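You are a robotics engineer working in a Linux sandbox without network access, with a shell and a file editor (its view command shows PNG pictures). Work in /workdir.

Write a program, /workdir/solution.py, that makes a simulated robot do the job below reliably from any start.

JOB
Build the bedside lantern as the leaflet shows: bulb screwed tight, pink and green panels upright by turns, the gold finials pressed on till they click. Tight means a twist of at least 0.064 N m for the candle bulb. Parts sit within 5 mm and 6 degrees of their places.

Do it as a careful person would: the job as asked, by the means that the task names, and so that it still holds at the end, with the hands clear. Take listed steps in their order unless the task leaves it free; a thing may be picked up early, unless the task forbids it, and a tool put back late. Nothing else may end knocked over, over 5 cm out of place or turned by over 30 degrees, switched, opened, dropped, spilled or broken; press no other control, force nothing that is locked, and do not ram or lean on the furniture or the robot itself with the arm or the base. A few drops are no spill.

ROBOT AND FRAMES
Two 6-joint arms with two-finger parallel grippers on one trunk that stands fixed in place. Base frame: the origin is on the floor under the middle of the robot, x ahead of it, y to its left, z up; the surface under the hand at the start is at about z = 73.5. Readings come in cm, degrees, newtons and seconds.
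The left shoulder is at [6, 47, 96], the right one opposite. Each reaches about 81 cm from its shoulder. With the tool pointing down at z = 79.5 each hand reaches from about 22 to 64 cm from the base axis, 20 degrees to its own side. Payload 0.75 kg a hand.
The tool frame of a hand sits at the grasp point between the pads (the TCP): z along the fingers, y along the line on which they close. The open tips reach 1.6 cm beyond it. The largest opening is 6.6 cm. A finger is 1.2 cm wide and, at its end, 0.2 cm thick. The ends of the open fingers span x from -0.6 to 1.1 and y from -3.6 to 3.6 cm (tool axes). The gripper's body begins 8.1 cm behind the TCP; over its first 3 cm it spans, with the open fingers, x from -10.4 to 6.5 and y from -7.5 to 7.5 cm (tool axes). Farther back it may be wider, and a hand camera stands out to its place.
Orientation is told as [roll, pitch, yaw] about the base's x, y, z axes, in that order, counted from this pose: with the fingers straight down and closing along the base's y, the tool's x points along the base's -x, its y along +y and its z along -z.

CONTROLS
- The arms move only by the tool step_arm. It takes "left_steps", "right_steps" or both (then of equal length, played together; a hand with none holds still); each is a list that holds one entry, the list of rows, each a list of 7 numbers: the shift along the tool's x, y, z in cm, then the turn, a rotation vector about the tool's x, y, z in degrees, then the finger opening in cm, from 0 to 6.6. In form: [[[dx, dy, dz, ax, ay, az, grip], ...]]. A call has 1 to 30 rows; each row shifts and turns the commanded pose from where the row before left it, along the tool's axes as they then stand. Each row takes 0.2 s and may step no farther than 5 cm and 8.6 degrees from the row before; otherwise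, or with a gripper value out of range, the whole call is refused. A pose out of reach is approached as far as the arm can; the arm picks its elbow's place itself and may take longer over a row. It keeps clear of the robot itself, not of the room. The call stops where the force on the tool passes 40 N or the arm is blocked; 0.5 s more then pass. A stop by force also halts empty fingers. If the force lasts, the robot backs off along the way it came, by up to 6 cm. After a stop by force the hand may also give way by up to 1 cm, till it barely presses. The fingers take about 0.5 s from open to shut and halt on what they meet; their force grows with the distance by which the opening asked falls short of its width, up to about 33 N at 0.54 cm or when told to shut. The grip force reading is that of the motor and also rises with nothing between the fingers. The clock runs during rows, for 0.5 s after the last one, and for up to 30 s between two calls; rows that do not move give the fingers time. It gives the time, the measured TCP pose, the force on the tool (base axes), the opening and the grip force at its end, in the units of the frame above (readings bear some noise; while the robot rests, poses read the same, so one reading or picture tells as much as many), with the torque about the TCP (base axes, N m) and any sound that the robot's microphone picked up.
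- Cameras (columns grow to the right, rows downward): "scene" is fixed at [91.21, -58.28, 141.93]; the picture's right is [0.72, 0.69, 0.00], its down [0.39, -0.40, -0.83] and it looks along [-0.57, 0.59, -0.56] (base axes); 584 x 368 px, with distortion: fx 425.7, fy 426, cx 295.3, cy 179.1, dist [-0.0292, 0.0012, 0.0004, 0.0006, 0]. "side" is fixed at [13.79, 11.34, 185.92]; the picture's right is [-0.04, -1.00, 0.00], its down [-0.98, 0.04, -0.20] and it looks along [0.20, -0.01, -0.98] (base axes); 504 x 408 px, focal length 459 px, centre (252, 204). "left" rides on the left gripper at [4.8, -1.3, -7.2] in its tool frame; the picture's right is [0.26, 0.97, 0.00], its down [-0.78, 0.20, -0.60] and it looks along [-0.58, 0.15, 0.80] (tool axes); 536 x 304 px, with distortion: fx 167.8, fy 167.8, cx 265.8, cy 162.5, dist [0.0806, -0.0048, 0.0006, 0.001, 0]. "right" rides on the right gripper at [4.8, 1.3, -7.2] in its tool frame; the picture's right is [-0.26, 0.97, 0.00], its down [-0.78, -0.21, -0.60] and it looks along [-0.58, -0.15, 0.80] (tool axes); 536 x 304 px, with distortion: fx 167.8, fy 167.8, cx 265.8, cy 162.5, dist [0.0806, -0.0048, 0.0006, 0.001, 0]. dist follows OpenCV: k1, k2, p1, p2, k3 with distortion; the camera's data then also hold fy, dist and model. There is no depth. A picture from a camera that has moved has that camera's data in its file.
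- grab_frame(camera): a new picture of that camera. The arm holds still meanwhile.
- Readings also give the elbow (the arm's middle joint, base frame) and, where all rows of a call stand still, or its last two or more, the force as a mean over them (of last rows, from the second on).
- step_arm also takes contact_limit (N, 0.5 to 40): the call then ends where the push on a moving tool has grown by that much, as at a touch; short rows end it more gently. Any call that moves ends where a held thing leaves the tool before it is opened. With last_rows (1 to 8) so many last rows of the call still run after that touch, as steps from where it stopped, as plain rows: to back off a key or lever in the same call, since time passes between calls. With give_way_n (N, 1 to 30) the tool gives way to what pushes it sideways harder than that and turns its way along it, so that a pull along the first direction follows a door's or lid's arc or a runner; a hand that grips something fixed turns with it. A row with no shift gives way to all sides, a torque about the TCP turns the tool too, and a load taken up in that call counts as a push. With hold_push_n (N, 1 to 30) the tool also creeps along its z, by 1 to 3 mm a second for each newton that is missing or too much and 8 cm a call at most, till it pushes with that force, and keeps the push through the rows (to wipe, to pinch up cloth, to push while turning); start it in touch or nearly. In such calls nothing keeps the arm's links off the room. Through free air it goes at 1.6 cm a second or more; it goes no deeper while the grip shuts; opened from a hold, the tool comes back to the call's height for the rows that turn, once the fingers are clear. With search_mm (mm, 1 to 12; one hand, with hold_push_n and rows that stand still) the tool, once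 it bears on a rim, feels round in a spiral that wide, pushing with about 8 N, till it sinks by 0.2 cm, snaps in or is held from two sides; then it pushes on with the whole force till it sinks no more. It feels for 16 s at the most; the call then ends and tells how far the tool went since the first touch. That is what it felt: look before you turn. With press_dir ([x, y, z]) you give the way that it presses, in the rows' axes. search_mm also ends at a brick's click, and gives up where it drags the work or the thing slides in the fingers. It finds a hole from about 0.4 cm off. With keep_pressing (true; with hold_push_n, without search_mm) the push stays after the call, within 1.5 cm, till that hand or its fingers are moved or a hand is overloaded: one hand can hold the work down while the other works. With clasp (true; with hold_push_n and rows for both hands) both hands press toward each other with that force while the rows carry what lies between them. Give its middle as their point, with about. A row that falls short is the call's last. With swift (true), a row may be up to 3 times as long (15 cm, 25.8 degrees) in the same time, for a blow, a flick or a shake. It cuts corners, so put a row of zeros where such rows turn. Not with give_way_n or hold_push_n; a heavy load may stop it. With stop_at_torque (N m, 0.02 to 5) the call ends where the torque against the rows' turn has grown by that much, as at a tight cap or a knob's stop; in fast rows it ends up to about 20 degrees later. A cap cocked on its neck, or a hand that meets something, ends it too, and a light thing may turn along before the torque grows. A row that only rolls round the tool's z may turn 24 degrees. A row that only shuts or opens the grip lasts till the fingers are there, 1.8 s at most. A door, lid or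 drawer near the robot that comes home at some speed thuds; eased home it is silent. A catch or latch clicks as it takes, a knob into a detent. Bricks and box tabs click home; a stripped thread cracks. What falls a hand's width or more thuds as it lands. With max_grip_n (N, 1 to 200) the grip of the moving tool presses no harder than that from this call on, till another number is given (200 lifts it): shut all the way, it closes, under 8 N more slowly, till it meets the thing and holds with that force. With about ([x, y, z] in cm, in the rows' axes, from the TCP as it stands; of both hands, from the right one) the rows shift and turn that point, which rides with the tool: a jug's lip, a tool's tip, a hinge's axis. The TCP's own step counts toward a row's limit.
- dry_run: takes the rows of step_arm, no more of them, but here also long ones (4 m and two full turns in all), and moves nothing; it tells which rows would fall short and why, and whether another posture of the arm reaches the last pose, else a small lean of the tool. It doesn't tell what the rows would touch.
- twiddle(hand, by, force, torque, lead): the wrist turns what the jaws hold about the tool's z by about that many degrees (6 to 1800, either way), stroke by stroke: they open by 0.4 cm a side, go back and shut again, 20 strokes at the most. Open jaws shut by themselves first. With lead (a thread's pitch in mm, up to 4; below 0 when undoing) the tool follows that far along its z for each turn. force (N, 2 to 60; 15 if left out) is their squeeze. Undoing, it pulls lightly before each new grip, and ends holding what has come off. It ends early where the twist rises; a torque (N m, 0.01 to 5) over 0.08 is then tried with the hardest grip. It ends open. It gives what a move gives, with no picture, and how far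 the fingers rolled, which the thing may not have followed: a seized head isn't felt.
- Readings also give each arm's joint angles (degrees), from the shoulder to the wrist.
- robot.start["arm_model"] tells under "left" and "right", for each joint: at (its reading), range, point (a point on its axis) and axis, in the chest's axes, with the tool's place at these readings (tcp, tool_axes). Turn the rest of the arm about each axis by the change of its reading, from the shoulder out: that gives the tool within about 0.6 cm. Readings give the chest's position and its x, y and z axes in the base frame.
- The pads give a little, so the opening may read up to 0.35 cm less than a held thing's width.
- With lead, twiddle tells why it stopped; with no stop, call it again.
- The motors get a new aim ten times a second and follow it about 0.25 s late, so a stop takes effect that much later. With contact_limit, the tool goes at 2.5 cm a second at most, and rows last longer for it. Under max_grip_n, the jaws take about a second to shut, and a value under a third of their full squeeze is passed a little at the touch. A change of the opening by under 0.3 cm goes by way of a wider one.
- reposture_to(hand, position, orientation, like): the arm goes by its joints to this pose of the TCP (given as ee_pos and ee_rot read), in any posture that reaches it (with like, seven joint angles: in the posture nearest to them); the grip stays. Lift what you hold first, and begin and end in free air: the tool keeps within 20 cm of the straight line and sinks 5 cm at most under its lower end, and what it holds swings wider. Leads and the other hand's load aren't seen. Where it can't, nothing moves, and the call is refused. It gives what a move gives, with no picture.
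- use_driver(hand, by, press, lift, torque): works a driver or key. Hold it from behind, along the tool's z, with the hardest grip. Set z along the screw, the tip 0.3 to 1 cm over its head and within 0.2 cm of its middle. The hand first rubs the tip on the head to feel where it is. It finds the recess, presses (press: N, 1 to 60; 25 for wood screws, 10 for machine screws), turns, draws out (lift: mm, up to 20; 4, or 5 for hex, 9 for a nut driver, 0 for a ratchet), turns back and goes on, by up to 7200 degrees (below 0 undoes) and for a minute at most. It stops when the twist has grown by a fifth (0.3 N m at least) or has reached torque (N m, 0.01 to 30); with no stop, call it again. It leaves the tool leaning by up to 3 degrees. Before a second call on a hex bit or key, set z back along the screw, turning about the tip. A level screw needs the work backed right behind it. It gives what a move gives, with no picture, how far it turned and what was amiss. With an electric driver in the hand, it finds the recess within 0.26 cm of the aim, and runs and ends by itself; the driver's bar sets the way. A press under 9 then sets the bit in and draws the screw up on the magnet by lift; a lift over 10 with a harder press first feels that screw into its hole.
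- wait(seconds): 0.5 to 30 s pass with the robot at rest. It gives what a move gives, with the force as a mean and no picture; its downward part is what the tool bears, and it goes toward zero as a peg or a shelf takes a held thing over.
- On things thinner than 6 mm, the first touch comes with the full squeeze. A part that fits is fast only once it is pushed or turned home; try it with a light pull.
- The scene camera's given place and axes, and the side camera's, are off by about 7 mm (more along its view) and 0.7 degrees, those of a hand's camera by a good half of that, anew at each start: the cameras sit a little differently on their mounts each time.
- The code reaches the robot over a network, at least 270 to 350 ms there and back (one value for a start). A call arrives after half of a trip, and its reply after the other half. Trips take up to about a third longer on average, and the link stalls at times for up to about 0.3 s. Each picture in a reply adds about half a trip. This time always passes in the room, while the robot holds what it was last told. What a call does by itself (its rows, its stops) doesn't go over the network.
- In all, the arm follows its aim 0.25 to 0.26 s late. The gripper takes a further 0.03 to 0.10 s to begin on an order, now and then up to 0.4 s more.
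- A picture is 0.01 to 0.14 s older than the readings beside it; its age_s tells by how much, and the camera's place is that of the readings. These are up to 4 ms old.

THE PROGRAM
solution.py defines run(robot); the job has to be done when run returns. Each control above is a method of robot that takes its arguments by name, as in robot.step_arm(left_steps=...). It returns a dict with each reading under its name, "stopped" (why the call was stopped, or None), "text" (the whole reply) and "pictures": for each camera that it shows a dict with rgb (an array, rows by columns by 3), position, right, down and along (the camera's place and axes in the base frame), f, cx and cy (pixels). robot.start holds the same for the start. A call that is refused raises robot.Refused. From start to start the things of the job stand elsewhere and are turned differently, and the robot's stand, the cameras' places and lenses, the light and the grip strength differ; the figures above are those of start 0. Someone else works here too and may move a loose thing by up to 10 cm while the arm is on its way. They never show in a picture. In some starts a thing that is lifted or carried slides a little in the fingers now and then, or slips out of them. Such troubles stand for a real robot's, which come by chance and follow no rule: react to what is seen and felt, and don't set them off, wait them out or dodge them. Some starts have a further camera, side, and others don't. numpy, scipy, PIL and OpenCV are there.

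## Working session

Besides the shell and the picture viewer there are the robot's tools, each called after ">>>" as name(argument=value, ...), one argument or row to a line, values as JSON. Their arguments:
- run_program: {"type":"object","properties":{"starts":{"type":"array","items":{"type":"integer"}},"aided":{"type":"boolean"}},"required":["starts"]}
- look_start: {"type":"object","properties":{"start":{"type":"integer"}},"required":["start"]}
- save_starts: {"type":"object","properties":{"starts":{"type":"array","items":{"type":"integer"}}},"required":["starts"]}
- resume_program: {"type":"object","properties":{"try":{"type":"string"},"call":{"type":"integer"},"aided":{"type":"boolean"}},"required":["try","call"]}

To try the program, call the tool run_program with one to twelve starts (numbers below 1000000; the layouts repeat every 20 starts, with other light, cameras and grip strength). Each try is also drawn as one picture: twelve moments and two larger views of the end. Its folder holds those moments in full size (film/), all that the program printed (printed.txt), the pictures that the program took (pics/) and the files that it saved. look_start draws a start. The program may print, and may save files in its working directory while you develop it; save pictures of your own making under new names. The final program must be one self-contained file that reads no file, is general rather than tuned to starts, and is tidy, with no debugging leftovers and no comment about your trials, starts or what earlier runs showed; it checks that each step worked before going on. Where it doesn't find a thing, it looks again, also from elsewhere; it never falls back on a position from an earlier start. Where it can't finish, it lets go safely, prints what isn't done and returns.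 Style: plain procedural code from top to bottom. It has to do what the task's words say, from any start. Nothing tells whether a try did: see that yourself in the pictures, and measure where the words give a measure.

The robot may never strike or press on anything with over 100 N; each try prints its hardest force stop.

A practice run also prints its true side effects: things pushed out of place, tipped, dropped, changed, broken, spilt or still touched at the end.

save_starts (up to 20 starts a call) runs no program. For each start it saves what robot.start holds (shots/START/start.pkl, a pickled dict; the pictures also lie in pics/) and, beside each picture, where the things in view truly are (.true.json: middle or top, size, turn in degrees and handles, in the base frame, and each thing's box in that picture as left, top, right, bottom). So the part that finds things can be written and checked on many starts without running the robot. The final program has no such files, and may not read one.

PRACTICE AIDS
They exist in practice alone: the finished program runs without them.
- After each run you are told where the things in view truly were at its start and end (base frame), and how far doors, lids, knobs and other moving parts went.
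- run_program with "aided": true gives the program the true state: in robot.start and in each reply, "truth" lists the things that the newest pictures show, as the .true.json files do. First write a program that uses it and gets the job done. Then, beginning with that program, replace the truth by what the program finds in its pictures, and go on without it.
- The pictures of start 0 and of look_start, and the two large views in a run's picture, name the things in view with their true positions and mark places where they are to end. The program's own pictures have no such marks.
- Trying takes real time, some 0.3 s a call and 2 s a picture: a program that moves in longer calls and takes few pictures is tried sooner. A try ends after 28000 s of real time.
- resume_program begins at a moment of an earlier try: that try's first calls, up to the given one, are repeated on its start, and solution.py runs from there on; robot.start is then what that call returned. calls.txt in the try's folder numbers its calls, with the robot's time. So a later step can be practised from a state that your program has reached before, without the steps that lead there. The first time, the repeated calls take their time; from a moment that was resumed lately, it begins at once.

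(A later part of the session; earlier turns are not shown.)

```bash
cd /workdir && cat src/p6.py
```

```text
# ---------------------------------------------------------------- choosing grasps

LIFT = shift(z=2.7)     # takes any part out of its seat
WIDTH = {"base": 2.68, "bulb": 3.54, "post": 1.4, "pink": 0.42, "green": 0.42, "crown": 2.3, "finial": 1.8}
DEPTH = {"base": 0.6, "bulb": 1.2, "post": 2.0, "pink": 1.5, "green": 1.5, "crown": 2.3, "finial": 1.2}
SYMMETRY = {"base": 20, "bulb": 20, "post": 20, "pink": 180, "green": 180, "crown": 60, "finial": 20}
GLASS_GRIP = 20


def grasps(height, beyond, tilts, turns=(0,)):
    """Tool poses in a part's frame: the pads meet its axis at this height, so far beyond the TCP."""
    return [shift(z=height) @ spin(angle) @ pitch(-tilt) @ DOWN @ shift(-0.1, 0, -beyond)
            for tilt in tilts for angle in turns]


GRASPS = {"base": grasps(4.5, 0.7, (0, 15, 28, 40)),
          "bulb": grasps(5.0, 0.5, (0, 15, 28, 40, 50)),
          "post": grasps(12, 0.7, (0, 10, 20, 30, 40)) + grasps(12, 1.3, (50, 60)),
          "pink": grasps(13, 0.7, (0, 10, -10, 20, -20, 28)),
          "green": grasps(13, 0.7, (0, 10, -10, 20, -20, 28)),
          "crown": grasps(3.2, 0.3, (0, 15, 28, 40), (0, 30)),
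          "finial": grasps(1.15, 0.9, (0, 15, 28, 40, -15, -28, -40)) + grasps(1.15, 1.2, (48, 58, -48, -58))}
ACROSS = (90, -90, -108, -122, -135)     # tilts that only serve to lay a lying part down again, turned another way
SIDE_GRASPS = {"bulb": grasps(5.0, 0.5, ACROSS), "post": grasps(8, 1.3, ACROSS), "finial": grasps(1.15, 1.2, ACROSS)}


def kind_of(name):
    return name.split()[0]


def gape(kind):
    return WIDTH[kind] + 1.6


def strain(side, pose):
    """How awkward this pose is for an arm."""
    if not reachable(side, pose):
        return np.inf
    _, _, _, roll, bend, twist = joints_for(side, pose) / DEG
    return ((max(0, stretch(side, pose) - 56) / 4) ** 2 + (roll / 70) ** 2 + (twist / 200) ** 2
            + (max(0, 30 - bend) / 15) ** 2 + (8 * pose[2, 1]) ** 2)


def best_turn(side, kind, pose, grasp, cloud, bound=np.inf):
    """Of the turns that leave a part looking the same, the one that is easiest to handle at this pose.

    Gives the cost and the turn."""
    turns, best = turned(0, 360, SYMMETRY[kind]), (bound, None)
    strains = [max(strain(side, pose @ each @ grasp), strain(side, LIFT @ pose @ each @ grasp)) for each in turns]
    floor = min(ground(pose[:3, 3]), lowest(pose, [(kind, np.eye(4))]))
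    for k in np.argsort(strains):
        cost, hand = strains[k], pose @ turns[k] @ grasp
        if cost >= best[0] - 0.05:
            break
        room = clearance(side, hand, outfit(gape(kind)), cloud)
        cost += max(0, 1 - room) ** 2 + 20 * max(0, 0.15 - min(room, lowest(hand, outfit(0)) - floor))
        if cost < best[0]:
            cost += way_up(side, LIFT @ hand, outfit(WIDTH[kind], (kind, inverse(grasp))), cloud)[0]
        if cost < best[0]:
            best = cost, turns[k]
    return best if best[1] is not None else (np.inf, None)


def seat_pose(seat):
    return pose_of(seat[0]) @ seat[1]


def offset_from(name, seat):
    """Where a part's foot is, seen from a seat with z upward, and by how many degrees it leans from it."""
    relative = inverse(seat_pose(seat)) @ pose_of(name)
    foot = seat[1][:3, :3] @ relative[:3, 3] if lies(seat[1]) else relative[:3, 3]
    return foot, np.arccos(min(1, relative[2, 2])) / DEG


def occupant(seat):
    return next((name for name in bodies() if kind_of(name) in WIDTH and not carrier(name) and name != seat[0]
                 and length(offset_from(name, seat)[0] * [1, 1, 0.7]) < 1.4), None)


def best_move(kind, sources, seat, bound=12):
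    """The easiest way to take one of the sources (name -> pose) to a seat: cost, side, name and grasp."""
    best, cloud = (bound, None, None, None), obstacles(occupant(seat), "base" * (kind == "base"))
    clouds = {name: obstacles(name) for name in sources}
    for grasp, side in itertools.product((SIDE_GRASPS if lies(seat[1]) else GRASPS)[kind], SIDES):
        cost = 1.5 * (1 + grasp[2, 2])
        near = [name for name, pose in sources.items() if length(pose[:3, 3] - SHOULDER[side]) < 82]
        if near and cost < best[0]:
            cost += best_turn(side, kind, seat_pose(seat), grasp, cloud, best[0] - cost)[0]
        for name in near:
            if cost < best[0] - 0.05:
                more, each = best_turn(side, kind, sources[name], grasp, clouds[name], best[0] - cost)
                if each is not None:
                    best = cost + more, side, name, each @ grasp
    return best


def next_move(names, seat, relays):
    """Side, part, grasp and seat of the next move toward filling a seat, by way of a relay if need be."""
    kind, sources = kind_of(names[0]), {name: pose_of(name) for name in names}
    best = *best_move(kind, sources, seat), seat
    for relay in relays:
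        if best[0] > 2.5:
            onward = 2 + best_move(kind, {"": seat_pose(relay)}, seat, best[0] - 2)[0]
            if onward < best[0]:
                cost, *move = best_move(kind, sources, relay, best[0] - onward)
                if move[0]:
                    best = onward + cost, *move, relay
    note("plan", best[0], best[1], best[2], "relay" * (best[4] is not seat), best[1] and np.arccos(-best[3][2, 2]) / DEG)
    if best[1] is None:
        raise Trouble(f"there is no way to bring the {names[0]} to its place")
    return best[1:]


def floor_plan(*ignored):
    """Where things stand on the table, seen from above, as a tree to search."""
    cloud = obstacles(*ignored)
    return KDTree(cloud[(cloud[:, 2] > MAT_TOP + 0.1) & (cloud[:, 2] < SAFE_HEIGHT), :2])


def free_spots(margin, room, count, *ignored):
    """Seats on the mat, well apart, with this much room round them: those nearest to both arms."""
    spots = np.array([[x, y, 0] for x in np.arange(margin - MAT_HALF[0], MAT_HALF[0] - margin, 1.5) for y in range(-30, 31)])
    world = apply(pose_of("mat"), spots)[:, :2]
    cost = np.maximum(*(length(world - SHOULDER[side][:2]) for side in SIDES))
    cost[floor_plan(*ignored).query(world)[0] < room] = np.inf
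    seats = []
    while len(seats) < count and cost.min() < np.inf:
        seats.append(("mat", shift(*spots[np.argmin(cost)])))
        cost[length(spots - spots[np.argmin(cost)]) < 4] = np.inf
    return seats


# ---------------------------------------------------------------- picking and placing

NUDGES = [(0, 0), (0, 0), (0, 0.22), (0, -0.22), (0.2, 0), (-0.2, 0), (0, 0), (0.15, 0.35), (-0.15, -0.35)]
SKEW = 20       # degrees by which a panel is turned out of line while it passes the posts and their sockets


def doubt(name):
    """The spread by which a thing may have shifted unseen."""
    if carrier(name):
        return np.array([0.35, 0, 0.5, 3, 5, 3] if name == "crown" else [0.35, 0, 0.5, 0, 5, 0])
    return np.array([0.5, 0.5, 0, 0, 0, 8] if loose(name) else [0.15, 0.15, 0.4, 3, 3, 2])


def refit(name, pictures, slides=(0,)):
    """Fits a thing anew, as if it had shifted, or had slid down so far.  Keeps a clearly better fit, and tells if so."""
    before = snapshot()
    best = max(0.5, agreement([name], pictures)[1] + 0.12), before
    for slide in slides:
        things[name] = {**things[name], "pose": things[name]["pose"] @ shift(z=-slide)}
        loosen(name, doubt(name))
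        for picture in pictures:
            learn_from(picture, [name])
        share = agreement([name], pictures)[1]
        note("again", name, best[0] - 0.12, share, known["mean"][things[name]["slot"]] - before[0][things[name]["slot"]], slide)
        if share >= best[0]:
            best = share, snapshot()
        go_back(before)
    go_back(best[1])
    return best[1] is not before


def inspect(robot, side, *names, free=True):
    """Looks, also with a hand that watches the base, and makes sure that things are where they are taken to be."""
    names = [name for name in names if name not in (None, "mat")]
    for name in names:
        loosen(name, doubt(name) * (0.03 if carrier(name) else 0.1))
    cameras = [OTHER[side]] * ("base" in names and arms[OTHER[side]]["watching"]) + [side]
    pictures = [look(robot, camera, free) for camera in cameras]
    note("inspect", *["%s %.0f/%.2f" % (name, *picture["match"].get(name, (0, 0))) for name in names for picture in pictures])
    for name in names:
        matches = np.array([picture["match"].get(name, (0, 0)) for picture in pictures])
        due, met = matches[:, 0].sum(), matches.prod(1).sum()
        if due < 8 or met > due * (0.8 if carrier(name) else 0.55) or (name == "bulb" and "base" in names):
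            continue
        slid = carrier(name) and kind_of(name) != "finial" and (met < 0.3 * due or not holding(side, kind_of(name)))
        if refit(name, pictures, range(5 if slid else 1)) or carrier(name) or (due < 30 and not loose(name)):
            continue
        if met < 0.3 * due / (1 + known["faint"].count(name)):
            known["faint"].append(name)
            raise Trouble(f"the {name} isn't where it was")
    return pictures


def reach_for(robot, side, name, grasp):
    """Brings the open hand round a part, from above and in stages, looking at each."""
    kind, planned, pictures = kind_of(name), pose_of(name) @ grasp, []
    parts = outfit(gape(kind))
    make_room(robot, OTHER[side], pose_of(name)[:3, 3])
    cross(robot, side, way_up(side, planned, parts, obstacles())[1][-1], gape(kind))
    for stage in range(5):
        pictures += inspect(robot, side, name)
        if kind == "finial" and loose(name) and stage == 1:
            try_rests(name, pictures, 0.06)
        goal = pose_of(name) @ grasp
        if length(rotation_of(inverse(planned) @ goal)) > 20 * DEG or stretch(side, goal) > REACH + 0.5:
            raise Trouble(f"the {name} doesn't lie as it seemed")
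        miss = (inverse(goal) @ pose_of(side))[:3, 3]
        note("at", name, miss)
        if length(miss) < 0.25 or stage == 4:
            break
        path = way_up(side, goal, parts, obstacles())[1] if stage == 0 else [goal]
        follow(robot, side, path[:1:-1] or path[-1:], 1.2 if stage else 2.4)


def empty(side):
    return arms[side]["opening"] < 0.2


def holding(side, kind):
    """Whether the fingers stand as they should on a part of this kind."""
    return 0.72 * WIDTH[kind] - 0.1 < arms[side]["opening"] < WIDTH[kind] + 0.3


def shut(robot, side, name):
    kind = kind_of(name)
    set_grip(robot, side, 0, max_grip_n=GLASS_GRIP if kind == "bulb" else 200)
    note("opening", arms[side]["opening"])
    if not holding(side, kind):
        set_grip(robot, side, gape(kind))
        raise Trouble(f"the fingers missed the {name}")


def open_up(robot, side, kind):
    """Eases the push, then opens the fingers."""
    arm = arms[side]
    arm["way"] = np.zeros(6)
    rows = rows_to(side, command_for(side, arm["angles"]))
    arm["grip"] = gape(kind)
    play(robot, side, rows + [[0, 0, 0, 0, 0, 0, arm["grip"]]])


def check_load(robot, side, *others, free=True):
    name = arms[side]["held"]
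    if empty(side):
        raise Trouble(f"the {name} has slipped out of the fingers")
    inspect(robot, side, name, *others, free=free)


def take(robot, side, name, grasp):
    """Grips a part.  The pads centre it and square it up between them."""
    kind, parent = kind_of(name), things[name]["parent"]
    reach_for(robot, side, name, grasp)
    shut(robot, side, name)
    arms[side].update(held=name, origin=(parent, inverse(pose_of(parent)) @ pose_of(name)))
    miss = inverse(pose_of(side)) @ pose_of(name) @ grasp
    held = shift(*miss[:3, 3] * [1, 0, 1]) @ turn(rotation_of(miss) * [0, 1, kind not in PANELS]) @ inverse(grasp)
    spread = [0.08, 0.04, 0.08, 2, 2, 2] if kind == "crown" else [0.08, 0.04, 0.08, 0.4, 0.8, 0.5]
    declare(name, spread, kind, side, held, np.array([0, 0, 0.7]))


def pick(robot, side, name, grasp):
    take(robot, side, name, grasp)
    follow(robot, side, [LIFT @ pose_of(side)], 1.2)
    check_load(robot, side)
    note("held", known["mean"][things[name]["slot"]])


def hand_at(side, target, height, skew=0):
    """Tool pose that has the held part at this height over a target pose."""
    return shift(z=height) @ target @ spin(skew) @ inverse(load_of(side)[1])


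def bring(robot, side, seat):
    """Carries the held part to just over a seat.  Gives the seat, turned as the part is."""
    arm, name = arms[side], arms[side]["held"]
    kind = kind_of(name)
    if seat[0] == "base":
        watch(robot, OTHER[side])
    else:
        make_room(robot, OTHER[side], seat_pose(seat)[:3, 3])
    for stage in range(2):
        load, cloud = load_of(side), obstacles()
        each = best_turn(side, kind, seat_pose(seat), inverse(load[1]), cloud)[1]
        if each is None:
            known["goal"] = arm["origin"]
            raise Trouble(f"the {name} can't be brought to its place as it is held")
        hands = {skew: hand_at(side, seat_pose(seat) @ each, LIFT[2, 3], skew)
                 for skew in ((SKEW, -SKEW) if kind in PANELS else (0,))}
        arm["skew"] = min(hands, key=lambda skew: (strain(side, hands[skew]), stretch(side, hands[skew])))
        path = way_up(side, hands[arm["skew"]], outfit(WIDTH[kind], load), cloud)[1]
        if stage == 0 or abs(joints_for(side, path[-1]) - arm["angles"]).max() > 10 * DEG:
            cross(robot, side, path[-1])
        if stage == 1:
            follow(robot, side, path[:1:-1] or path[-1:], 2.4)
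        check_load(robot, side, seat[0])
    return seat[0], seat[1] @ each


def hover(robot, side, seat):
    """Brings the held part from above to just over a seat, and checks it there."""
    name, skew = arms[side]["held"], arms[side]["skew"]
    height = DEPTH[kind_of(name)] + (1.0 if skew else 0.6)
    for _ in range(3):
        heights = [height + 0.8] * int(offset_from(name, seat)[0][2] < height + 0.4) + [height]
        follow(robot, side, [hand_at(side, seat_pose(seat), each, skew) for each in heights], 0.9)
        check_load(robot, side, seat[0])
        foot, lean = offset_from(name, seat)
        note("hover", foot, lean, known["mean"][things[name]["slot"]])
        if length(foot[:2]) < 0.35 and foot[2] > height - 0.45:
            break


def square_up(robot, side, seat):
    """Takes a skewed panel down between two sockets and wiggles it into line; their round sides centre it.

    Gives the shift of the aim that keeps the panel right over the slot."""
    def path(*steps):
        return [hand_at(side, seat_pose(seat) @ shift(*trim + along * X), 1.65, share * arms[side]["skew"])
                for share, along in steps]

    def miss():
        return offset_from(arms[side]["held"], seat)[0] * [1, 1, 0]

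    trim = np.zeros(3)
    follow(robot, side, path((1, 0), (0.3, 0)), 0.7)
    note("skewed", offset_from(arms[side]["held"], seat)[0], arms[side]["force"])
    trim -= 0.6 * miss()
    follow(robot, side, path((0.1, 0.25), (0, -0.25), (0, 0)), 0.25, True)
    for _ in range(3):
        if abs(miss()[1]) < 0.11:
            break
        note("trim", offset_from(arms[side]["held"], seat)[0])
        trim -= 0.7 * miss()
        follow(robot, side, path((0, 0)), 0.25, True)
    note("square", offset_from(arms[side]["held"], seat)[0], arms[side]["force"])
    return trim


def lower(robot, side, seat, trim):
    """Lowers the held part in short steps, so that it can only bear lightly on a rim.  Tells if it went in."""
    name = arms[side]["held"]
    depth = DEPTH[kind_of(name)]
    height = depth - 0.4
    for k in itertools.count():
        follow(robot, side, [hand_at(side, seat_pose(seat) @ shift(*trim), height)], 0.5, k > 0 or trim.any())
        foot = offset_from(name, seat)[0]
        lag = max(0, foot[2] - height)
        note("lower", height, foot, arms[side]["force"])
        if known["snapped"] or height < 0 or lag > 0.55:
            return known["snapped"] or (foot[2] < min(0.8, depth - 0.5) and length(foot[:2]) < 0.55)
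        height = -0.2 - lag if foot[2] < depth - 0.6 else height - (0.3 if foot[2] > depth - 0.15 else 0.6)


def press_home(robot, side):
    """Pushes the held finial on ever harder, till it snaps.  Tells whether it did."""
    for force in (7, 12, 17, 22):
        if not known["snapped"]:
            push(robot, side, force, pose_of(arms[side]["held"])[:3, 3])
            note("press", pose_of(arms[side]["held"])[:3, 3], arms[side]["force"])
    return known["snapped"]


def insert(robot, side, seat):
    """Sets the held part into a seat.  Whenever it lands on the rim, it is looked at and tried anew."""
    name = arms[side]["held"]
    for nudge in NUDGES:
        nudge = apply(spin(heading(pose_of(side)[:3, 1]) - 90), [*nudge, 0])
        nudged = seat[0], shift(*nudge @ pose_of(seat[0])[:3, :3]) @ seat[1]
        hover(robot, side, nudged)
        trim = square_up(robot, side, nudged) if arms[side]["skew"] else np.zeros(3)
        known["snapped"] = False
        if lower(robot, side, nudged, trim) and (seat[0] != "crown" or press_home(robot, side)):
            return
        loosen(name, doubt(name) * [0.15, 0.2, 0.15, 0.2, 0.25, 0.2])
    known["goal"] = arms[side]["origin"]
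    raise Trouble(f"the {name} doesn't go into its place")


def let_go(robot, side, seat):
    """Leaves the held part resting in a seat, takes the hand up and looks at the part."""
    name = arms[side]["held"]
    free, sunk = seat[0] in (None, "mat"), 0.05 if kind_of(name) in PANELS else 0.25
    pose = shift(*(inverse(pose_of(seat[0])) @ pose_of(name) - seat[1])[:2, 3] * free) @ seat[1]
    declare(name, [0.2, 0.2, 0.02, 0, 0, 2] if free else [0.06, 0.06, sunk, 1.5, 1.5, 1.5], kind_of(name), seat[0], pose)
    arms[side]["held"] = None
    open_up(robot, side, kind_of(name))
    if seat[0] == "crown" and known["snapped"]:
        known["done"].add(name)
    inspect(robot, side, name, seat[0], free=False)
    rise(robot, side)
    inspect(robot, side, name, seat[0])
    note("placed", name, *offset_from(name, seat))


def place(robot, side, seat):
    seat = bring(robot, side, seat)
    insert(robot, side, seat)
    let_go(robot, side, seat)


def press_again(robot, side, name, grasp, seat):
    """Presses home a finial that sits loose on its pin.  It is never pulled, as that could lift the crown."""
    known["snapped"] = False
    take(robot, side, name, grasp)
    press_home(robot, side)
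    let_go(robot, side, (seat[0], seat[1] @ spin(heading((inverse(seat_pose(seat)) @ pose_of(name))[:3, 0]))))
```

```bash
cd /workdir && cat src/p7.py; cat rec.py; cat nt.sh; cat ed.py
```

```text
# ---------------------------------------------------------------- looking round

COUNTS = {"base": 1, "crown": 1, "post": 6, "green": 3, "pink": 3, "bulb": 1, "finial": 6, "ring": 1}
NAMES = {kind: [f"{kind} {k + 1}" for k in range(count)] if count > 1 else [kind] for kind, count in COUNTS.items()}
HOLDERS = {"post": "cup", "pink": "stand", "green": "stand"}
SEATS = {"bulb": [("base", shift(z=4.2))], "post": [("base", corner @ shift(z=2)) for corner in CORNERS],
         "pink": [("base", slot @ shift(z=2)) for slot in SLOTS], "crown": [("base", shift(z=15.76))],
         "finial": [("crown", corner @ shift(z=1.08)) for corner in CORNERS]}
SEATS["green"] = SEATS["pink"]
VIEWS = {"right": [(-12, -48), (0, -44), (-13, -31), (-2, -26), (-8, -8), (7, -12)],
         "left": [(-16, 30), (-6, 35), (3, 28), (-16, 16), (-6, 19), (4, 10), (-4, 0)]}


def find_mat(robot):
    """Finds the mat that the kit lies on; if need be, looks again with the hands held higher."""
    pictures = robot.start["pictures"]
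    for _ in range(3):
        for pose in proposals("mat", [prepare(pictures[camera], camera) for camera in pictures], turned(-15, 15.1, 1.5)):
            declare("mat", [1.5, 1.5, 0, 0, 0, 1.5], "mat", None, pose)
            return
        for side in SIDES:
            follow(robot, side, [leaned(side, shift(z=6) @ pose_of(side), pose_of(side)[:3, 3] - 300 * Z)])
        pictures = {camera: robot.grab_frame(camera=camera)["pictures"][camera] for camera in pictures}
    raise Trouble("the kit wasn't found")


def missing():
    return [name for kind in WIDTH for name in NAMES[kind] if name not in things]


def free_seats(kind):
    return [seat for seat in SEATS.get(kind, []) if present(seat[0]) and not occupant(seat)]


def has_gone(name, pictures):
    """Whether these pictures show that a thing is no longer at or near its place."""
    due, share = agreement([name], pictures)
    if due < (12 if loose(name) else 30) or share > 0.45 * due / (due + 5) or refit(name, pictures):
        return False
    note("poor", name, due, share)
    if loose(name):
        return True
    return paper_of(name, pictures) != kind_of(name) if kind_of(name) in PANELS else share < 0.3


def review(pictures):
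    """Brings what is known up to date with these pictures: drops what has gone, and seeks what is missing."""
    angles = {side: arms[side]["angles"] for side in SIDES}
    for name in [name for names in NAMES.values() for name in names]:
        if present(name) and not carrier(name) and name not in known["done"] and has_gone(name, pictures):
            note("gone", name)
            del things[name]
    for _ in range(2):
        for kind, names in NAMES.items():
            wanted = [name for name in names if name not in things]
            if wanted:
                find(wanted, pictures, free_seats(kind))
            for name in filter(present, wanted):
                if kind == "finial" and loose(name):
                    try_rests(name, pictures, 0.01)
                if kind in HOLDERS and f"holder of {name}" not in things:
                    declare(f"holder of {name}", [0.1, 0.1, 0, 0, 0, 1], HOLDERS[kind], None, pose_of(name))
    for side in SIDES:
        set_angles(side, angles[side])
    note("missing", missing())


def take_views(robot, side, points, distance):
    park(robot, OTHER[side])
    pictures = []
    for point in points:
        cross(robot, side, view_of(side, point, distance), None if arms[side]["held"] else 6.6)
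        pictures.append(look(robot, side))
    return pictures


def survey(robot, count):
    """Looks over the whole kit, each time from other places, and a second time if something is missing."""
    pictures = []
    for offset in (ring_of(4 * (count > 0), 0, 1, 137 * count), ring_of(4, 0, 1, 137 * count + 200)):
        for side, views in VIEWS.items():
            pictures += take_views(robot, side, apply(pose_of("mat"), [[x, y, 0] for x, y in views]) + offset, 38)
        review(pictures)
        if not missing():
            break


def look_round(robot, spot):
    """Looks closely at what is round a spot."""
    side = min(SIDES, key=lambda side: length(spot - SHOULDER[side]))
    points = np.array([[spot[0] + x, spot[1] + y, MAT_TOP] for x, y in ((-7, -9), (2, -8), (2, 8), (-7, 9))])
    review(take_views(robot, side, points, 35))


# ---------------------------------------------------------------- the job

THREAD = 0.255      # cm that the bulb sinks in a turn
ROUNDS = 12


def farthest_first(seats, side):
    return sorted(seats, key=lambda seat: -length(seat_pose(seat)[:3, 3] - SHOULDER[side]))


def sits(kind, seat):
    """Whether a seat holds a part of this kind as it should."""
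    name = occupant(seat)
    if name is None or kind_of(name) != kind or (kind == "finial" and name not in known["done"]):
        return False
    foot, lean = offset_from(name, seat)
    if kind in PANELS:      # once between the rails, a panel drops to the slot's floor and the posts centre it
        return abs(foot[1]) < 0.45 and foot[2] < 0.9 and lean < 6.5
    return length(foot[:2]) < 0.45 and foot[2] < 0.45 and lean < 5.5


def relays_for(names, seat):
    """Seats where a part may rest on its way, to be taken up again by the other hand or in another way."""
    kind = kind_of(names[0])
    relays = free_spots(2, 6, 5) if kind == "finial" else [other for other in free_seats(kind) if other is not seat]
    if any(lies(pose_of(name)) for name in names) and kind in SIDE_GRASPS:
        spots = free_spots(10, 15, 1, *names) + free_spots(10, 10, 1, *names)
        relays += [("mat", spot @ rest) for _, spot in spots for rest in RESTS[kind][1][::3]]
    return relays


def fill(robot, kind, seats):
    """Fills these seats, one after the other, with parts of a kind, and then looks whether all sit well."""
    if all(sits(kind, seat) for seat in seats):
        return
    for k, seat in enumerate(seats):
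        for tries in itertools.count():
            if sits(kind, seat):
                break
            checkpoint()
            names = [name for name in filter(present, NAMES[kind])
                     if name not in map(occupant, seats[:k]) and name not in known["done"]]
            if not names or tries > 4:
                raise Trouble(f"no {kind} could be put in its place")
            side = next((side for side in SIDES if arms[side]["held"]), None)
            if side:
                place(robot, side, known["goal"])
            elif kind == "finial" and occupant(seat):
                press_again(robot, *next_move([occupant(seat)], seat, []))
            else:
                names = [occupant(seat)] if occupant(seat) else names
                side, name, grasp, known["goal"] = next_move(names, seat, relays_for(names, seat))
                pick(robot, side, name, grasp)
                place(robot, side, known["goal"])
    if kind != "bulb":
        look_round(robot, seat_pose(SEATS["bulb"][0])[:3, 3])
    note("sits", [(occupant(seat), *offset_from(occupant(seat), seat)) for seat in seats if occupant(seat)])
    if not all(sits(kind, seat) for seat in seats):
        raise Trouble(f"a {kind} doesn't sit as it should")


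def put_back(robot):
    """Sets what the hands hold back where it came from."""
    for side in SIDES:
        if arms[side]["held"]:
            place(robot, side, arms[side]["origin"])


def stretch_for(base):
    """How far an arm has to stretch for the hardest slot, were the base to stand so.

    The left hand takes up the panels; the right one can only have them by way of a slot that both reach."""
    hands = [[LIFT @ base @ slot @ each @ grasp for each in turned(0, 360, 180) for grasp in GRASPS["pink"]]
             for _, slot in SEATS["pink"]]
    left, right = (np.array([min(stretch(side, hand) for hand in choice) for choice in hands]) for side in SIDES)
    both = np.maximum(left, right)
    return np.minimum(left, np.maximum(right, np.minimum(np.roll(both, 2), np.roll(both, -2)))).max()


def way_for_base():
    """The short, free slide along the mat that brings the base's slots well within reach; none if they are."""
    base, room = pose_of("base"), floor_plan("base")
    if stretch_for(base) < REACH - 0.7:
        return np.zeros(3)
    ways = [way for way in map(np.array, itertools.product(range(-12, 1), range(-5, 6), [0]))
            if apply(inverse(pose_of("mat")), base[:3, 3] + way)[0] > 7.5 - MAT_HALF[0]
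            and room.query(np.linspace(0, way)[:, :2] + base[:2, 3])[0].min() >= min(11, room.query(base[:2, 3])[0])]
    return min(ways, default=np.zeros(3), key=lambda way: max(stretch_for(shift(*way) @ base), REACH - 1.7)
               + 0.1 * length(way) + 0.8 * (length(way) > 4.5))


def draw_base_near(robot):
    """Slides the empty base toward the robot, if it stands too far off to be built on."""
    way = way_for_base()
    if len(family("base")) > 1 or not way.any():
        return
    put_back(robot)
    side, _, grasp, _ = next_move(["base"], (None, shift(*way) @ pose_of("base")), [])
    reach_for(robot, side, "base", grasp)
    shut(robot, side, "base")
    start = pose_of(side)
    follow(robot, side, [shift(*way * k / 4) @ start for k in range(1, 5)], 0.6)
    things["base"]["pivot"] = things["base"]["pivot"] + (pose_of(side) - start)[:3, 3] * [1, 1, 0]
    loosen("base", doubt("base"))
    open_up(robot, side, "base")
    inspect(robot, side, "base", free=False)
    rise(robot, side)
    inspect(robot, side, "base")
    note("drawn", pose_of("base")[:3, 3], way, stretch_for(pose_of("base")))


def stroke(robot, side):
    """Turns the gripped bulb on, pressing it lightly, till the twist rises.  Gives the degrees turned."""
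    arm = arms[side]
    push(robot, side, 4, pose_of(side)[:3, 3])
    before, step = arm["angles"][5], shift(z=THREAD * 8 / 360) @ spin(8)
    rows = [row for _ in range(30) for row in rows_to(side, arm["command"] @ step)]
    reply = call(robot, "step_arm", **{side + "_steps": [rows]}, stop_at_torque=0.1)
    if reply["stopped"]:
        resume_control(robot, side)
    note("stroke", (arm["angles"][5] - before) / DEG, reply[side + "_moment"], arm["force"], arm["opening"])
    return (arm["angles"][5] - before) / DEG * SIGN[side]


def tighten(robot):
    """Screws the bulb in, stroke by stroke, till it has sunk and twice won't turn on."""
    checkpoint()
    side = min(SIDES, key=lambda side: length(pose_of("base")[:3, 3] - SHOULDER[side]))
    seat, stops = SEATS["bulb"][0], 0

    def start_pose():
        axis = apply(seat_pose(seat), [0, 0, offset_from("bulb", seat)[0][2] + 5.5])
        return leaned(side, hand_over(side, axis, 0, 120), axis)

    reach_for(robot, side, "bulb", inverse(pose_of("bulb")) @ start_pose())
    for _ in range(12):
        shut(robot, side, "bulb")
        degrees = stroke(robot, side)
        open_up(robot, side, "bulb")
        things["bulb"]["pivot"] = things["bulb"]["pivot"] - Z * THREAD * degrees / 360
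        loosen("base", [0.2, 0.2, 0, 0, 0, 8])
        follow(robot, side, [start_pose()], 3.6)
        inspect(robot, side, "bulb", "base")
        stops = stops + 1 if degrees < (200 if stops == 0 else 60) else 0
        note("bulb", *offset_from("bulb", seat), pose_of("base")[:2, 3], heading(pose_of("base")[:3, 0]))
        if stops >= 2 and offset_from("bulb", seat)[0][2] < -0.5:
            known["done"].add("bulb")
            rise(robot, side)
            return
        follow(robot, side, [start_pose()], 1.2)
    raise Trouble("the bulb doesn't get tight")


def panel_seats(kind):
    """Every other slot: pink begins with the slot that is hardest to reach."""
    farthest = farthest_first(SEATS[kind], "left")[0]
    first = known.setdefault("first slot", [seat is farthest for seat in SEATS[kind]].index(True))
    return farthest_first(SEATS[kind][(first + PANELS.index(kind)) % 2::2], "left")


def build(robot):
    """Takes the leaflet's steps in their order, passing over what is done."""
    if not present("base"):
        raise Trouble("the base wasn't found")
    if "bulb" not in known["done"]:
        draw_base_near(robot)
        fill(robot, "bulb", SEATS["bulb"])
        tighten(robot)
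    if "crown" not in known["done"]:
        fill(robot, "post", farthest_first(SEATS["post"], "left"))
        for kind in PANELS:
            fill(robot, kind, panel_seats(kind))
        fill(robot, "crown", SEATS["crown"])
        known["done"].update(family("base")[1:])
    if not present("crown"):
        raise Trouble("the crown isn't to be seen")
    fill(robot, "finial", farthest_first(SEATS["finial"], "right"))


def draw_back(robot):
    """Takes the hands up, clear of everything, and forgets what has slipped out of them."""
    for side in SIDES:
        name = arms[side]["held"]
        if name and empty(side):
            arms[side]["held"] = None
            del things[name]
        elif name and kind_of(name) == "finial":
            for seat in free_seats("finial"):
                if arms[side]["held"] and length(offset_from(name, seat)[0]) < 0.5:
                    let_go(robot, side, seat)
        elif not name and arms[side]["grip"] == 0:
            set_grip(robot, side, min(6.6, arms[side]["opening"] + 1.6))
        rise(robot, side)


def recover(robot, count):
    """After a trouble: finds out anew where things are."""
    spot = pose_of(known["busy"])[:3, 3]
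    draw_back(robot)
    look_round(robot, spot)
    if missing():
        survey(robot, count)
    for side in SIDES:
        if arms[side]["held"]:
            loosen(arms[side]["held"], 0.3 * doubt(arms[side]["held"]))


def set_down(robot, side):
    """Lays what a hand holds on a free part of the mat."""
    spots = free_spots(4, 8, 1) or free_spots(2, 2, 1)
    parts = outfit(arms[side]["opening"], load_of(side))
    path = rising(side, leaned(side, hand_over(side, seat_pose(spots[0])[:3, 3] + 15 * Z), seat_pose(spots[0])[:3, 3]), parts, 0)
    cross(robot, side, path[-1])
    follow(robot, side, [shift(z=MAT_TOP - lowest(path[0], parts)) @ path[0]], 1.0)
    name, arms[side]["held"] = arms[side]["held"], None
    del things[name]
    open_up(robot, side, kind_of(name))


def wind_up(robot):
    """Sets down what is still held, and takes the hands clear."""
    try:
        draw_back(robot)
        put_back(robot)
    except Trouble as trouble:
        print(f"While putting a part back: {trouble}.")
    for side in SIDES:
        try:
            if arms[side]["held"]:
                set_down(robot, side)
            park(robot, side)
        except Trouble as trouble:
            print(f"While taking the {side} hand clear: {trouble}.")


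def not_done():
    """The steps of the job that aren't known to be done."""
    steps = ["bulb"] * ("bulb" not in known["done"])
    for kind in ("post", *PANELS, "crown", "finial"):
        if sum(present(seat[0]) and sits(kind, seat) for seat in SEATS[kind]) < COUNTS[kind]:
            steps.append(kind)
    return steps


def run(robot):
    set_up(robot.start)
    for count in range(ROUNDS):
        try:
            if "mat" not in things:
                for side in SIDES:
                    resume_control(robot, side)
                find_mat(robot)
                survey(robot, 0)
            else:
                recover(robot, count)
            build(robot)
            break
        except Trouble as trouble:
            note("TROUBLE", trouble)
            print(f"Trouble: {trouble}.")
    if "mat" in things:
        wind_up(robot)
    print("Not done: " + ", ".join(not_done()) + "." if not_done() else "The lantern is built.")


import pickle, time, copy, traceback, base64, zlib
LOG = []
_CP = {}
def _strip(reply):
    out = dict(reply)
    if "pictures" in out:
        out["pictures"] = {k: {**p, "rgb": cv2.imencode(".png", p["rgb"], [cv2.IMWRITE_PNG_COMPRESSION, 1])[1]} for k, p in out["pictures"].items()}
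    return out
def _snap():
    return dict(mean=known["mean"].copy(), sd=np.sqrt(abs(np.diag(known["cov"]))), things=copy.deepcopy(things), arms=copy.deepcopy(arms))
def note(*a):
    with np.printoptions(precision=2, suppress=True, linewidth=200):
        line = "[%d %.0fs] " % (len(LOG) - 1, _T[0]) + " ".join(("%.2f" % x) if isinstance(x, (float, np.floating)) else str(x) for x in a)
    with open("notes.txt", "a") as f: f.write(line + "\n")
_T = [0]; _T0 = [0]; CAP = 2100
def checkpoint():
    _CP[len(LOG) - 1] = zlib.compress(pickle.dumps((known, things, arms)))
    note("CHECKPOINT")
class Spy:
    def __init__(self, robot):
        self._r = robot; self.start = robot.start; self.Refused = robot.Refused
        LOG.append(dict(name="start", kw={}, out=_strip(robot.start)))
    def __getattr__(self, name):
        def f(**kw):
            pre = copy.deepcopy(arms)
            if _T[0] - _T0[0] > CAP or time.process_time() > 600: raise RuntimeError("dev cap")
            try: out = getattr(self._r, name)(**kw)
            except self._r.Refused as e:
                note("REFUSED", name, e); raise
            LOG.append(dict(name=name, kw=kw, out=_strip(out), arms=pre))
            _T[0] = out.get("time", _T[0])
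            odd = [l for l in out.get("text", "").split("\n") if not l.startswith(("left_", "right_", "chest", "time", "left joints", "right joints"))] if name not in ("grab_frame", "dry_run") else []
            if odd: note(name, odd)
            return out
        return f
_look = look
def look(robot, side, *a, **k):
    before = known["mean"].copy()
    picture = _look(robot, side, *a, **k)
    LOG[-1]["snaps"] = {side: dict(_snap(), before=before, match=picture.get("match"))}
    return picture
_run = run
def run(robot):
    t = time.process_time()
    try:
        robot = Spy(robot)
        if "RESUME" in globals():
            LOG.extend([dict(name="", kw={}, out={})] * RESUME[0])
            kn, th, ar = pickle.loads(zlib.decompress(base64.b64decode(RESUME[1])))
            things.update(th); arms.update(ar); known.update(kn)
            globals().get("experiment", build)(robot)
        else: _run(robot)
    except Exception:
        note(traceback.format_exc()); print(traceback.format_exc()[-200:])
    finally:
        note("cpu", time.process_time() - t)
        pickle.dump(LOG, open("log.pkl", "wb"))
        pickle.dump(_CP, open("cp.pkl", "wb"))
#!/bin/bash
# nt.sh RUN START from to [exclude-regex]
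grep -v "find\|paper\|CHECK${5:+\\|$5}" runs/$(printf %03d $1)_start$2/notes.txt | awk -F'[][ ]' -v a=$3 -v b=$4 '$2>=a && $2<=b' | sed 's/array//g; s/np.float64//g; s/  */ /g; s/\[ /[/g' | cut -c1-140
def sub(f,a,b):
    f='src/%s.py'%f; s=open(f).read(); assert s.count(a)==1,(f,a,s.count(a)); open(f,'w').write(s.replace(a,b))
def between(f,a,b,new):
    f='src/%s.py'%f; s=open(f).read(); assert s.count(a)==1,(f,a,s.count(a)); i=s.index(a); j=s.index(b,i) if b else len(s); open(f,'w').write(s[:i]+new+s[j:])
```

```bash
cd /workdir && cat > fin.py <<'E'
import re,glob,ast
s="\n\n".join(open(f).read().strip("\n")+"\n" for f in sorted(glob.glob('src/p[0-9].py')))
s="".join(l for l in s.splitlines(True) if not re.match(r"\s*(note\(|checkpoint\(\))",l))
ast.parse(s); open('solution.py','w').write(s); print(len(s.splitlines()),'lines')
E
python fin.py; python -m pyflakes solution.py 2>&1 | head; awk 'length>125' solution.py | head
grep -n "TROUBLE\|drawn\|stopped\|reach" runs/020_start133/notes.txt | cut -c1-220; echo; grep -n "TROUBLE\|drawn" runs/020_start143/notes.txt runs/020_start148/notes.txt | cut -c1-220
```

```text
1762 lines
python3.13: No module named pyflakes
    path = rising(side, leaned(side, hand_over(side, seat_pose(spots[0])[:3, 3] + 15 * Z), seat_pose(spots[0])[:3, 3]), parts, 0)
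157:[149 358s] step_arm ['stopped in row 18 (left hand): the torque grew by the amount asked; the commanded pose is now the measured one']
162:[157 371s] step_arm ['stopped in row 3 (left hand): the torque grew by the amount asked; the commanded pose is now the measured one']
480:[574 1054s] TROUBLE the base isn't where it was
483:[585 1081s] step_arm ['right hand out of reach, approached as far as the arm can: row 20 (row 20: the arm would meet the other arm; short by 0.7 cm and 1.0 degrees)']
485:[586 1082s] step_arm ['right hand out of reach, approached as far as the arm can: row 1 (row 1: the arm would meet the other arm; short by 2.0 cm and 0.0 degrees)']
487:[587 1084s] step_arm ['right hand out of reach, approached as far as the arm can: row 1 (row 1: the arm would meet the other arm; short by 1.9 cm and 0.0 degrees)']
489:[588 1086s] step_arm ['right hand out of reach, approached as far as the arm can: row 1 (row 1: the arm would meet the other arm; short by 2.0 cm and 0.0 degrees)']
490:[589 1087s] TROUBLE the right arm was stopped: out of reach
493:[599 1108s] step_arm ['right hand out of reach, approached as far as the arm can: row 18 (row 18: the arm would meet the other arm; short by 2.4 cm and 2.0 degrees)']
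494:[600 1109s] TROUBLE the right arm was stopped: out of reach
497:[610 1129s] step_arm ['right hand out of reach, approached as far as the arm can: row 17 (row 17: the arm would meet the other arm; short by 1.1 cm and 1.0 degrees)']
499:[612 1132s] TROUBLE the right arm was stopped: out of reach

runs/020_start143/notes.txt:634:[725 1293s] TROUBLE the finial 2 doesn't go into its place
runs/020_start143/notes.txt:801:[898 1630s] TROUBLE the finial 1 doesn't lie as it seemed
runs/020_start148/notes.txt:121:[90 196s] drawn [47.62 -3.15 74.39] [-3  3  0] 59.69
runs/020_start148/notes.txt:508:[583 1065s] TROUBLE the green 1 can't be brought to its place as it is held
```

```bash
cd /workdir && ./nt.sh 20 133 560 625 | cut -c1-200; echo; ./nt.sh 20 148 555 600
```

```text
[560 1031s] inspect crown 179/0.99
[560 1031s] at crown [-5.35 -0.19 -20.26]
[562 1035s] inspect crown 284/0.98
[562 1035s] at crown [-0.78 0.11 -2.82]
[564 1037s] inspect crown 286/0.97
[564 1037s] at crown [0.02 0.04 -0. ]
[565 1040s] opening 2.02
[567 1042s] inspect crown 253/0.93
[567 1042s] held [0.04 -0.01 -0.01 -0.14 0.22 -0.06]
[570 1049s] inspect crown 239/0.88 base 6/0.84
[572 1051s] inspect crown 241/0.89 base 11/0.43
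[572 1051s] again base 0.38 0.44 [0.04 0.09 0. 0. 0. -0.2 ] 0
[574 1054s] inspect crown 237/0.86 base 12/0.26
[574 1054s] again base 0.38 0.43 [0.1 0.07 -0. 0. 0. 1.71] 0
[574 1054s] TROUBLE the base isn't where it was
[584 1075s] missing []
[585 1081s] step_arm ['right hand out of reach, approached as far as the arm can: row 20 (row 20: the arm would meet the other arm; short by
[585 1081s] REFUSED reposture_to it found no way there; nothing moved
[586 1082s] step_arm ['right hand out of reach, approached as far as the arm can: row 1 (row 1: the arm would meet the other arm; short by 2
[586 1082s] REFUSED reposture_to it found no way there; nothing moved
[587 1084s] step_arm ['right hand out of reach, approached as far as the arm can: row 1 (row 1: the arm would meet the other arm; short by 1
[587 1084s] REFUSED reposture_to it found no way there; nothing moved
[588 1086s] step_arm ['right hand out of reach, approached as far as the arm can: row 1 (row 1: the arm would meet the other arm; short by 2
[589 1087s] TROUBLE the right arm was stopped: out of reach
[598 1102s] missing []
[599 1108s] step_arm ['right hand out of reach, approached as far as the arm can: row 18 (row 18: the arm would meet the other arm; short by
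[600 1109s] TROUBLE the right arm was stopped: out of reach
[609 1124s] missing []
[610 1129s] step_arm ['right hand out of reach, approached as far as the arm can: row 17 (row 17: the arm would meet the other arm; short by
[610 1129s] REFUSED reposture_to it found no way there; nothing moved
[612 1132s] TROUBLE the right arm was stopped: out of reach
[621 1147s] missing []
[623 1152s] inspect crown 238/0.88 base 9/0.70
[625 1155s] inspect crown 241/0.89 base 10/0.50
[625 1155s] again base 0.38 0.44 [0.05 0.1 -0. 0. 0. -0.05] 0

[557 1018s] inspect green 2 37/0.76 green 2 49/0.68 base 54/0.97 base 33/0.89
[557 1018s] again green 2 0.68 0.73 [0.02 0.01 0.06 0.03 -0.49 0.02] 0
[557 1018s] hover [-0.1 0.06 2.37] 0.20 [0.09 0.03 0.03 -0.13 -0.27 0.04]
[558 1023s] skewed [-0.09 -0.04 1.69] [-8. -6.1 -1.1]
[559 1026s] square [0.01 0.06 1.71] [8.6 10.3 0. ]
[560 1028s] lower 1.10 [0.02 0.02 1.06] [1.6 2. 3. ]
[561 1030s] lower 0.50 [0.03 0.05 0.44] [1.3 2.2 3.1]
[562 1032s] lower -0.20 [-0. -0.09 0.04] [1.9 1.8 7.2]
[565 1033s] inspect green 2 16/0.79 green 2 53/0.74 base 53/0.99 base 18/0.75
[568 1037s] inspect green 2 22/0.84 green 2 23/0.98 base 53/0.98 base 22/1.00
[568 1037s] placed green 2 [-0.01 -0.06 0.02] 0.08
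[568 1037s] plan 2.07 left green 1 28.00
[571 1045s] inspect green 1 26/0.92
[571 1045s] at green 1 [-4.88 0.05 -9.46]
[573 1048s] inspect green 1 66/0.94
[573 1048s] at green 1 [-1.31 -0.12 -2.59]
[575 1051s] inspect green 1 83/0.92
[575 1051s] at green 1 [0.05 -0.15 0.09]
[576 1053s] opening 0.40
[578 1055s] inspect green 1 62/0.87
[578 1055s] held [-0.03 -0. -0.06 0.08 -0.12 -0.39]
[583 1065s] inspect green 1 52/0.77 green 1 65/0.74 base 44/0.99 base 0/0.00
[583 1065s] again green 1 0.72 0.73 [-0.02 -0. -0.01 -0. 0.09 0.05] 0
[583 1065s] TROUBLE the green 1 can't be brought to its place as it is held
[592 1080s] missing []
[594 1086s] inspect green 1 62/0.88
[596 1089s] inspect green 1 66/0.95
[598 1092s] inspect green 1 66/0.96
[598 1092s] hover [0.05 0.04 2.4 ] 0.08 [-0.04 -0.03 -0.26 -0.04 -0.66 -0.14]
[599 1096s] skewed [-0.09 -0.22 1.8 ] [-6.1 1.7 0.8]
[600 1100s] trim [-0.01 0.29 1.69]
```

```bash
cd /workdir && ./nt.sh 20 143 660 745; echo ...; ./nt.sh 20 143 885 915; ls runs/020_start133 runs/020_start133/pics | head -30
```

```text
[660 1201s] inspect finial 2 19/0.90 crown 59/0.77
[660 1201s] hover [-0. -0.03 1.89] 0.41 [-0.05 -0.04 -0.42 0.01 2.67 -0.03]
[661 1204s] lower 0.80 [-0.02 -0.14 0.79] [1.6 2.1 1.8]
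[662 1205s] lower 0.20 [-0. -0.13 0.24] [2.6 4. 5.2]
[663 1207s] lower -0.24 [-0.08 -0.11 0.2 ] [-2.6 -2. 5. ]
[664 1208s] press [43.9 4.05 91.37] [3.4 5.6 13.3]
[665 1209s] press [43.65 3.72 91.39] [1.1 1.2 18. ]
[666 1210s] press [43.47 3.39 91.42] [4.5 5.6 23.9]
[667 1211s] press [43.31 3.13 91.45] [7. 10.8 26.8]
[669 1214s] inspect finial 2 19/0.77 crown 63/0.74
[669 1214s] again finial 2 0.57 0.68 [-0.05 -0. 0.12 0. 2.83 0. ] 0
[669 1214s] hover [0.05 -0.12 1.82] 0.48 [-0.06 -0.04 -0.42 0.03 3. -0.01]
[670 1216s] lower 0.80 [0.04 -0.08 0.71] [-0.5 -0.8 3.2]
[671 1218s] lower 0.20 [0. -0.07 0.23] [1.4 1.3 2.7]
[672 1219s] lower -0.23 [-0.14 -0.03 0.2 ] [-2. -1.8 5.4]
[673 1220s] press [44.19 3.96 91.36] [0.2 -0.2 12.3]
[674 1222s] press [44.05 3.69 91.38] [-1.7 -0.8 18.2]
[675 1223s] press [43.8 3.37 91.41] [-2.2 -0.2 23.2]
[676 1224s] press [43.59 3.19 91.43] [5.9 7.3 29.5]
[678 1226s] inspect finial 2 20/0.80 crown 64/0.72
[678 1226s] again finial 2 0.61 0.67 [0.01 -0. 0.01 0.01 3.11 0.01] 0
[678 1226s] hover [0.04 -0.13 1.81] 0.19 [-0.05 -0.04 -0.42 0.04 3.2 -0. ]
[679 1229s] lower 0.80 [-0.04 -0.13 0.75] [1.1 0.8 3.2]
[680 1231s] lower 0.20 [-0.11 -0.06 0.26] [0.8 0.7 2.6]
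[681 1232s] lower -0.26 [-0.28 0.02 0.22] [3.2 3.7 6.1]
[682 1234s] press [43.87 4.23 91.37] [-0.8 -2.2 12.9]
[683 1234s] press [43.74 3.97 91.37] [-0.8 -2.2 19.5]
[684 1236s] press [43.57 3.65 91.39] [1.5 3.5 23.8]
[685 1237s] press [43.39 3.38 91.42] [4.8 8. 29.7]
[687 1239s] inspect finial 2 19/0.84 crown 66/0.80
[687 1239s] hover [0.15 0.04 1.8 ] 0.63 [-0.04 -0.04 -0.45 0.05 3.78 0.01]
[688 1242s] lower 0.80 [-0.19 -0.02 0.96] [-6.9 -8.3 -0.5]
[689 1244s] lower 0.20 [-0.07 -0.13 0.26] [-1.2 -2.2 3.3]
[690 1245s] lower -0.26 [-0.28 -0.09 0.27] [2.5 0.5 6. ]
[691 1246s] press [43.86 3.98 91.4 ] [-2.9 -2.5 11.6]
[692 1247s] press [43.71 3.8 91.41] [-2.2 -3.6 18.1]
[693 1248s] press [43.54 3.53 91.43] [-1.1 -0.6 21.8]
[694 1249s] press [43.39 3.28 91.45] [0. 3.1 27.3]
[696 1252s] inspect finial 2 19/0.88 crown 59/0.69
[696 1252s] hover [-0.05 0.02 1.9 ] 0.39 [-0.04 -0.04 -0.48 0.04 3.99 0. ]
[697 1254s] lower 0.80 [-0.23 0.02 1.03] [2.4 2.4 5.2]
[698 1256s] lower 0.20 [-0.02 -0.06 0.32] [0.2 -1. 3.3]
[699 1258s] lower -0.32 [-0.22 -0.02 0.28] [2.6 1.5 6.3]
[700 1259s] press [44.09 4.28 91.4 ] [0. 0.5 13.1]
[701 1260s] press [43.94 4.03 91.42] [-0.9 0.2 19.3]
[702 1261s] press [43.78 3.71 91.43] [1.2 2.3 24.8]
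[703 1262s] press [43.58 3.33 91.44] [3.4 6.8 29.7]
[705 1264s] inspect finial 2 18/0.81 crown 66/0.64
[705 1264s] hover [0.05 -0.07 1.68] 0.36 [-0.03 -0.04 -0.5 0.04 3.71 0. ]
[706 1267s] lower 0.80 [-0.06 -0.12 0.82] [1.1 1.7 2.7]
[707 1268s] lower 0.20 [-0.09 -0.1 0.28] [-0.1 0.1 3.6]
[708 1270s] lower -0.28 [-0.23 -0.05 0.29] [0.9 1.2 5.6]
[709 1271s] press [43.96 4.08 91.39] [-1. -0.7 13.3]
[710 1272s] press [43.78 3.86 91.39] [-0.5 0.4 19.2]
[711 1273s] press [43.57 3.66 91.43] [0.9 2.4 25.3]
[712 1274s] press [43.41 3.39 91.46] [7.8 9.4 30. ]
[714 1277s] inspect finial 2 19/0.79 crown 65/0.65
[714 1277s] again finial 2 0.71 0.67 [-0.04 -0. 0.06 0. 0.45 0. ] 0
[714 1277s] hover [-0.04 0.06 1.74] 0.51 [-0.03 -0.04 -0.47 0.05 4.26 0. ]
[715 1279s] lower 0.80 [-0.17 -0.05 1.02] [1.4 0.4 5.5]
[716 1281s] lower 0.20 [-0.4 -0.03 0.99] [3.1 4.1 8.2]
[718 1283s] inspect finial 2 19/0.78 crown 59/0.70
[718 1283s] again finial 2 0.68 0.62 [-0. -0. 0. -0.01 1.19 -0.01] 0
[718 1283s] hover [0.04 0.04 1.66] 0.30 [-0.03 -0.04 -0.47 0.04 4.67 -0. ]
[719 1286s] lower 0.80 [-0.03 -0.09 0.94] [0. 0. 2.3]
[720 1287s] lower 0.20 [-0.05 -0.06 0.34] [1.2 -0.7 4.1]
[721 1289s] lower -0.34 [-0.32 -0. 0.27] [3.4 3.8 7. ]
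[722 1290s] press [43.75 4.38 91.43] [-1.8 -1.5 12.5]
[723 1291s] press [43.69 4.1 91.43] [1.5 2.3 19.1]
[724 1292s] press [43.53 3.79 91.45] [1.8 2.7 25.1]
[725 1293s] press [43.35 3.45 91.48] [5.2 6.3 29.7]
[725 1293s] TROUBLE the finial 2 doesn't go into its place
[735 1314s] missing []
[738 1321s] inspect finial 2 19/1.00
[740 1324s] inspect finial 2 17/0.94
[742 1327s] inspect finial 2 18/1.00
[742 1327s] hover [-0.09 0.01 2. ] 0.51 [-0.08 -0.05 -0.43 0.04 4.87 -0.01]
[743 1330s] lower 0.80 [-0.04 0.07 0.85] [-4.8 -0.4 2.1]
[744 1332s] lower 0.20 [-0. 0.08 0.29] [-3.1 0.1 3.4]
[745 1333s] lower -0.29 [-0.02 0.1 0.09] [-5.6 -1.3 9. ]
...
[885 1603s] inspect finial 1 19/0.92
[887 1606s] inspect finial 1 19/0.98
[887 1606s] hover [-0.08 0.01 1.79] 0.09 [-0.11 -0.04 -0.08 0.09 0.19 -0.24]
[888 1609s] lower 0.80 [0.12 0.06 0.79] [-3.9 -4.1 2.4]
[889 1610s] lower 0.20 [0.2 0.1 0.3] [-3.7 -3.4 4. ]
[890 1612s] lower -0.30 [0.24 0.1 -0.09] [-3.9 -2.5 6.5]
[892 1614s] inspect finial 1 21/1.00
[894 1618s] inspect finial 1 11/0.91
[894 1618s] placed finial 1 [0.19 -0.04 -0. ] 0.69
[894 1618s] plan 1.79 right finial 1 48.00
[896 1626s] inspect finial 1 10/0.98
[896 1626s] at finial 1 [14.8 0.21 -16.62]
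[898 1630s] inspect finial 1 19/1.00
[898 1630s] rests finial 1 0.77 0.84 [0.74 -0.67 0. ]
[898 1630s] TROUBLE the finial 1 doesn't lie as it seemed
[907 1646s] missing []
[907 1646s] plan 1.77 right finial 1 48.00
[909 1651s] inspect finial 1 10/0.99
[909 1651s] at finial 1 [14.89 0.19 -16.74]
[911 1654s] inspect finial 1 19/1.00
[911 1654s] rests finial 1 0.85 0.91 [0.73 -0.68 0. ]
[911 1654s] at finial 1 [2.11 0.11 -2.29]
[913 1658s] inspect finial 1 21/1.00
[913 1658s] at finial 1 [-0.03 0.17 -0.08]
[914 1660s] opening 1.75
runs/020_start133:
calls.txt
cp.pkl
film
film.png
log.pkl
notes.txt
pics
printed.txt
solution.py

runs/020_start133/pics:
000_left.json
000_left.png
000_right.json
000_right.png
000_scene.json
000_scene.png
000_side.json
000_side.png
007_right.json
007_right.png
010_right.json
010_right.png
012_right.json
012_right.png
015_right.json
015_right.png
017_right.json
017_right.png
```

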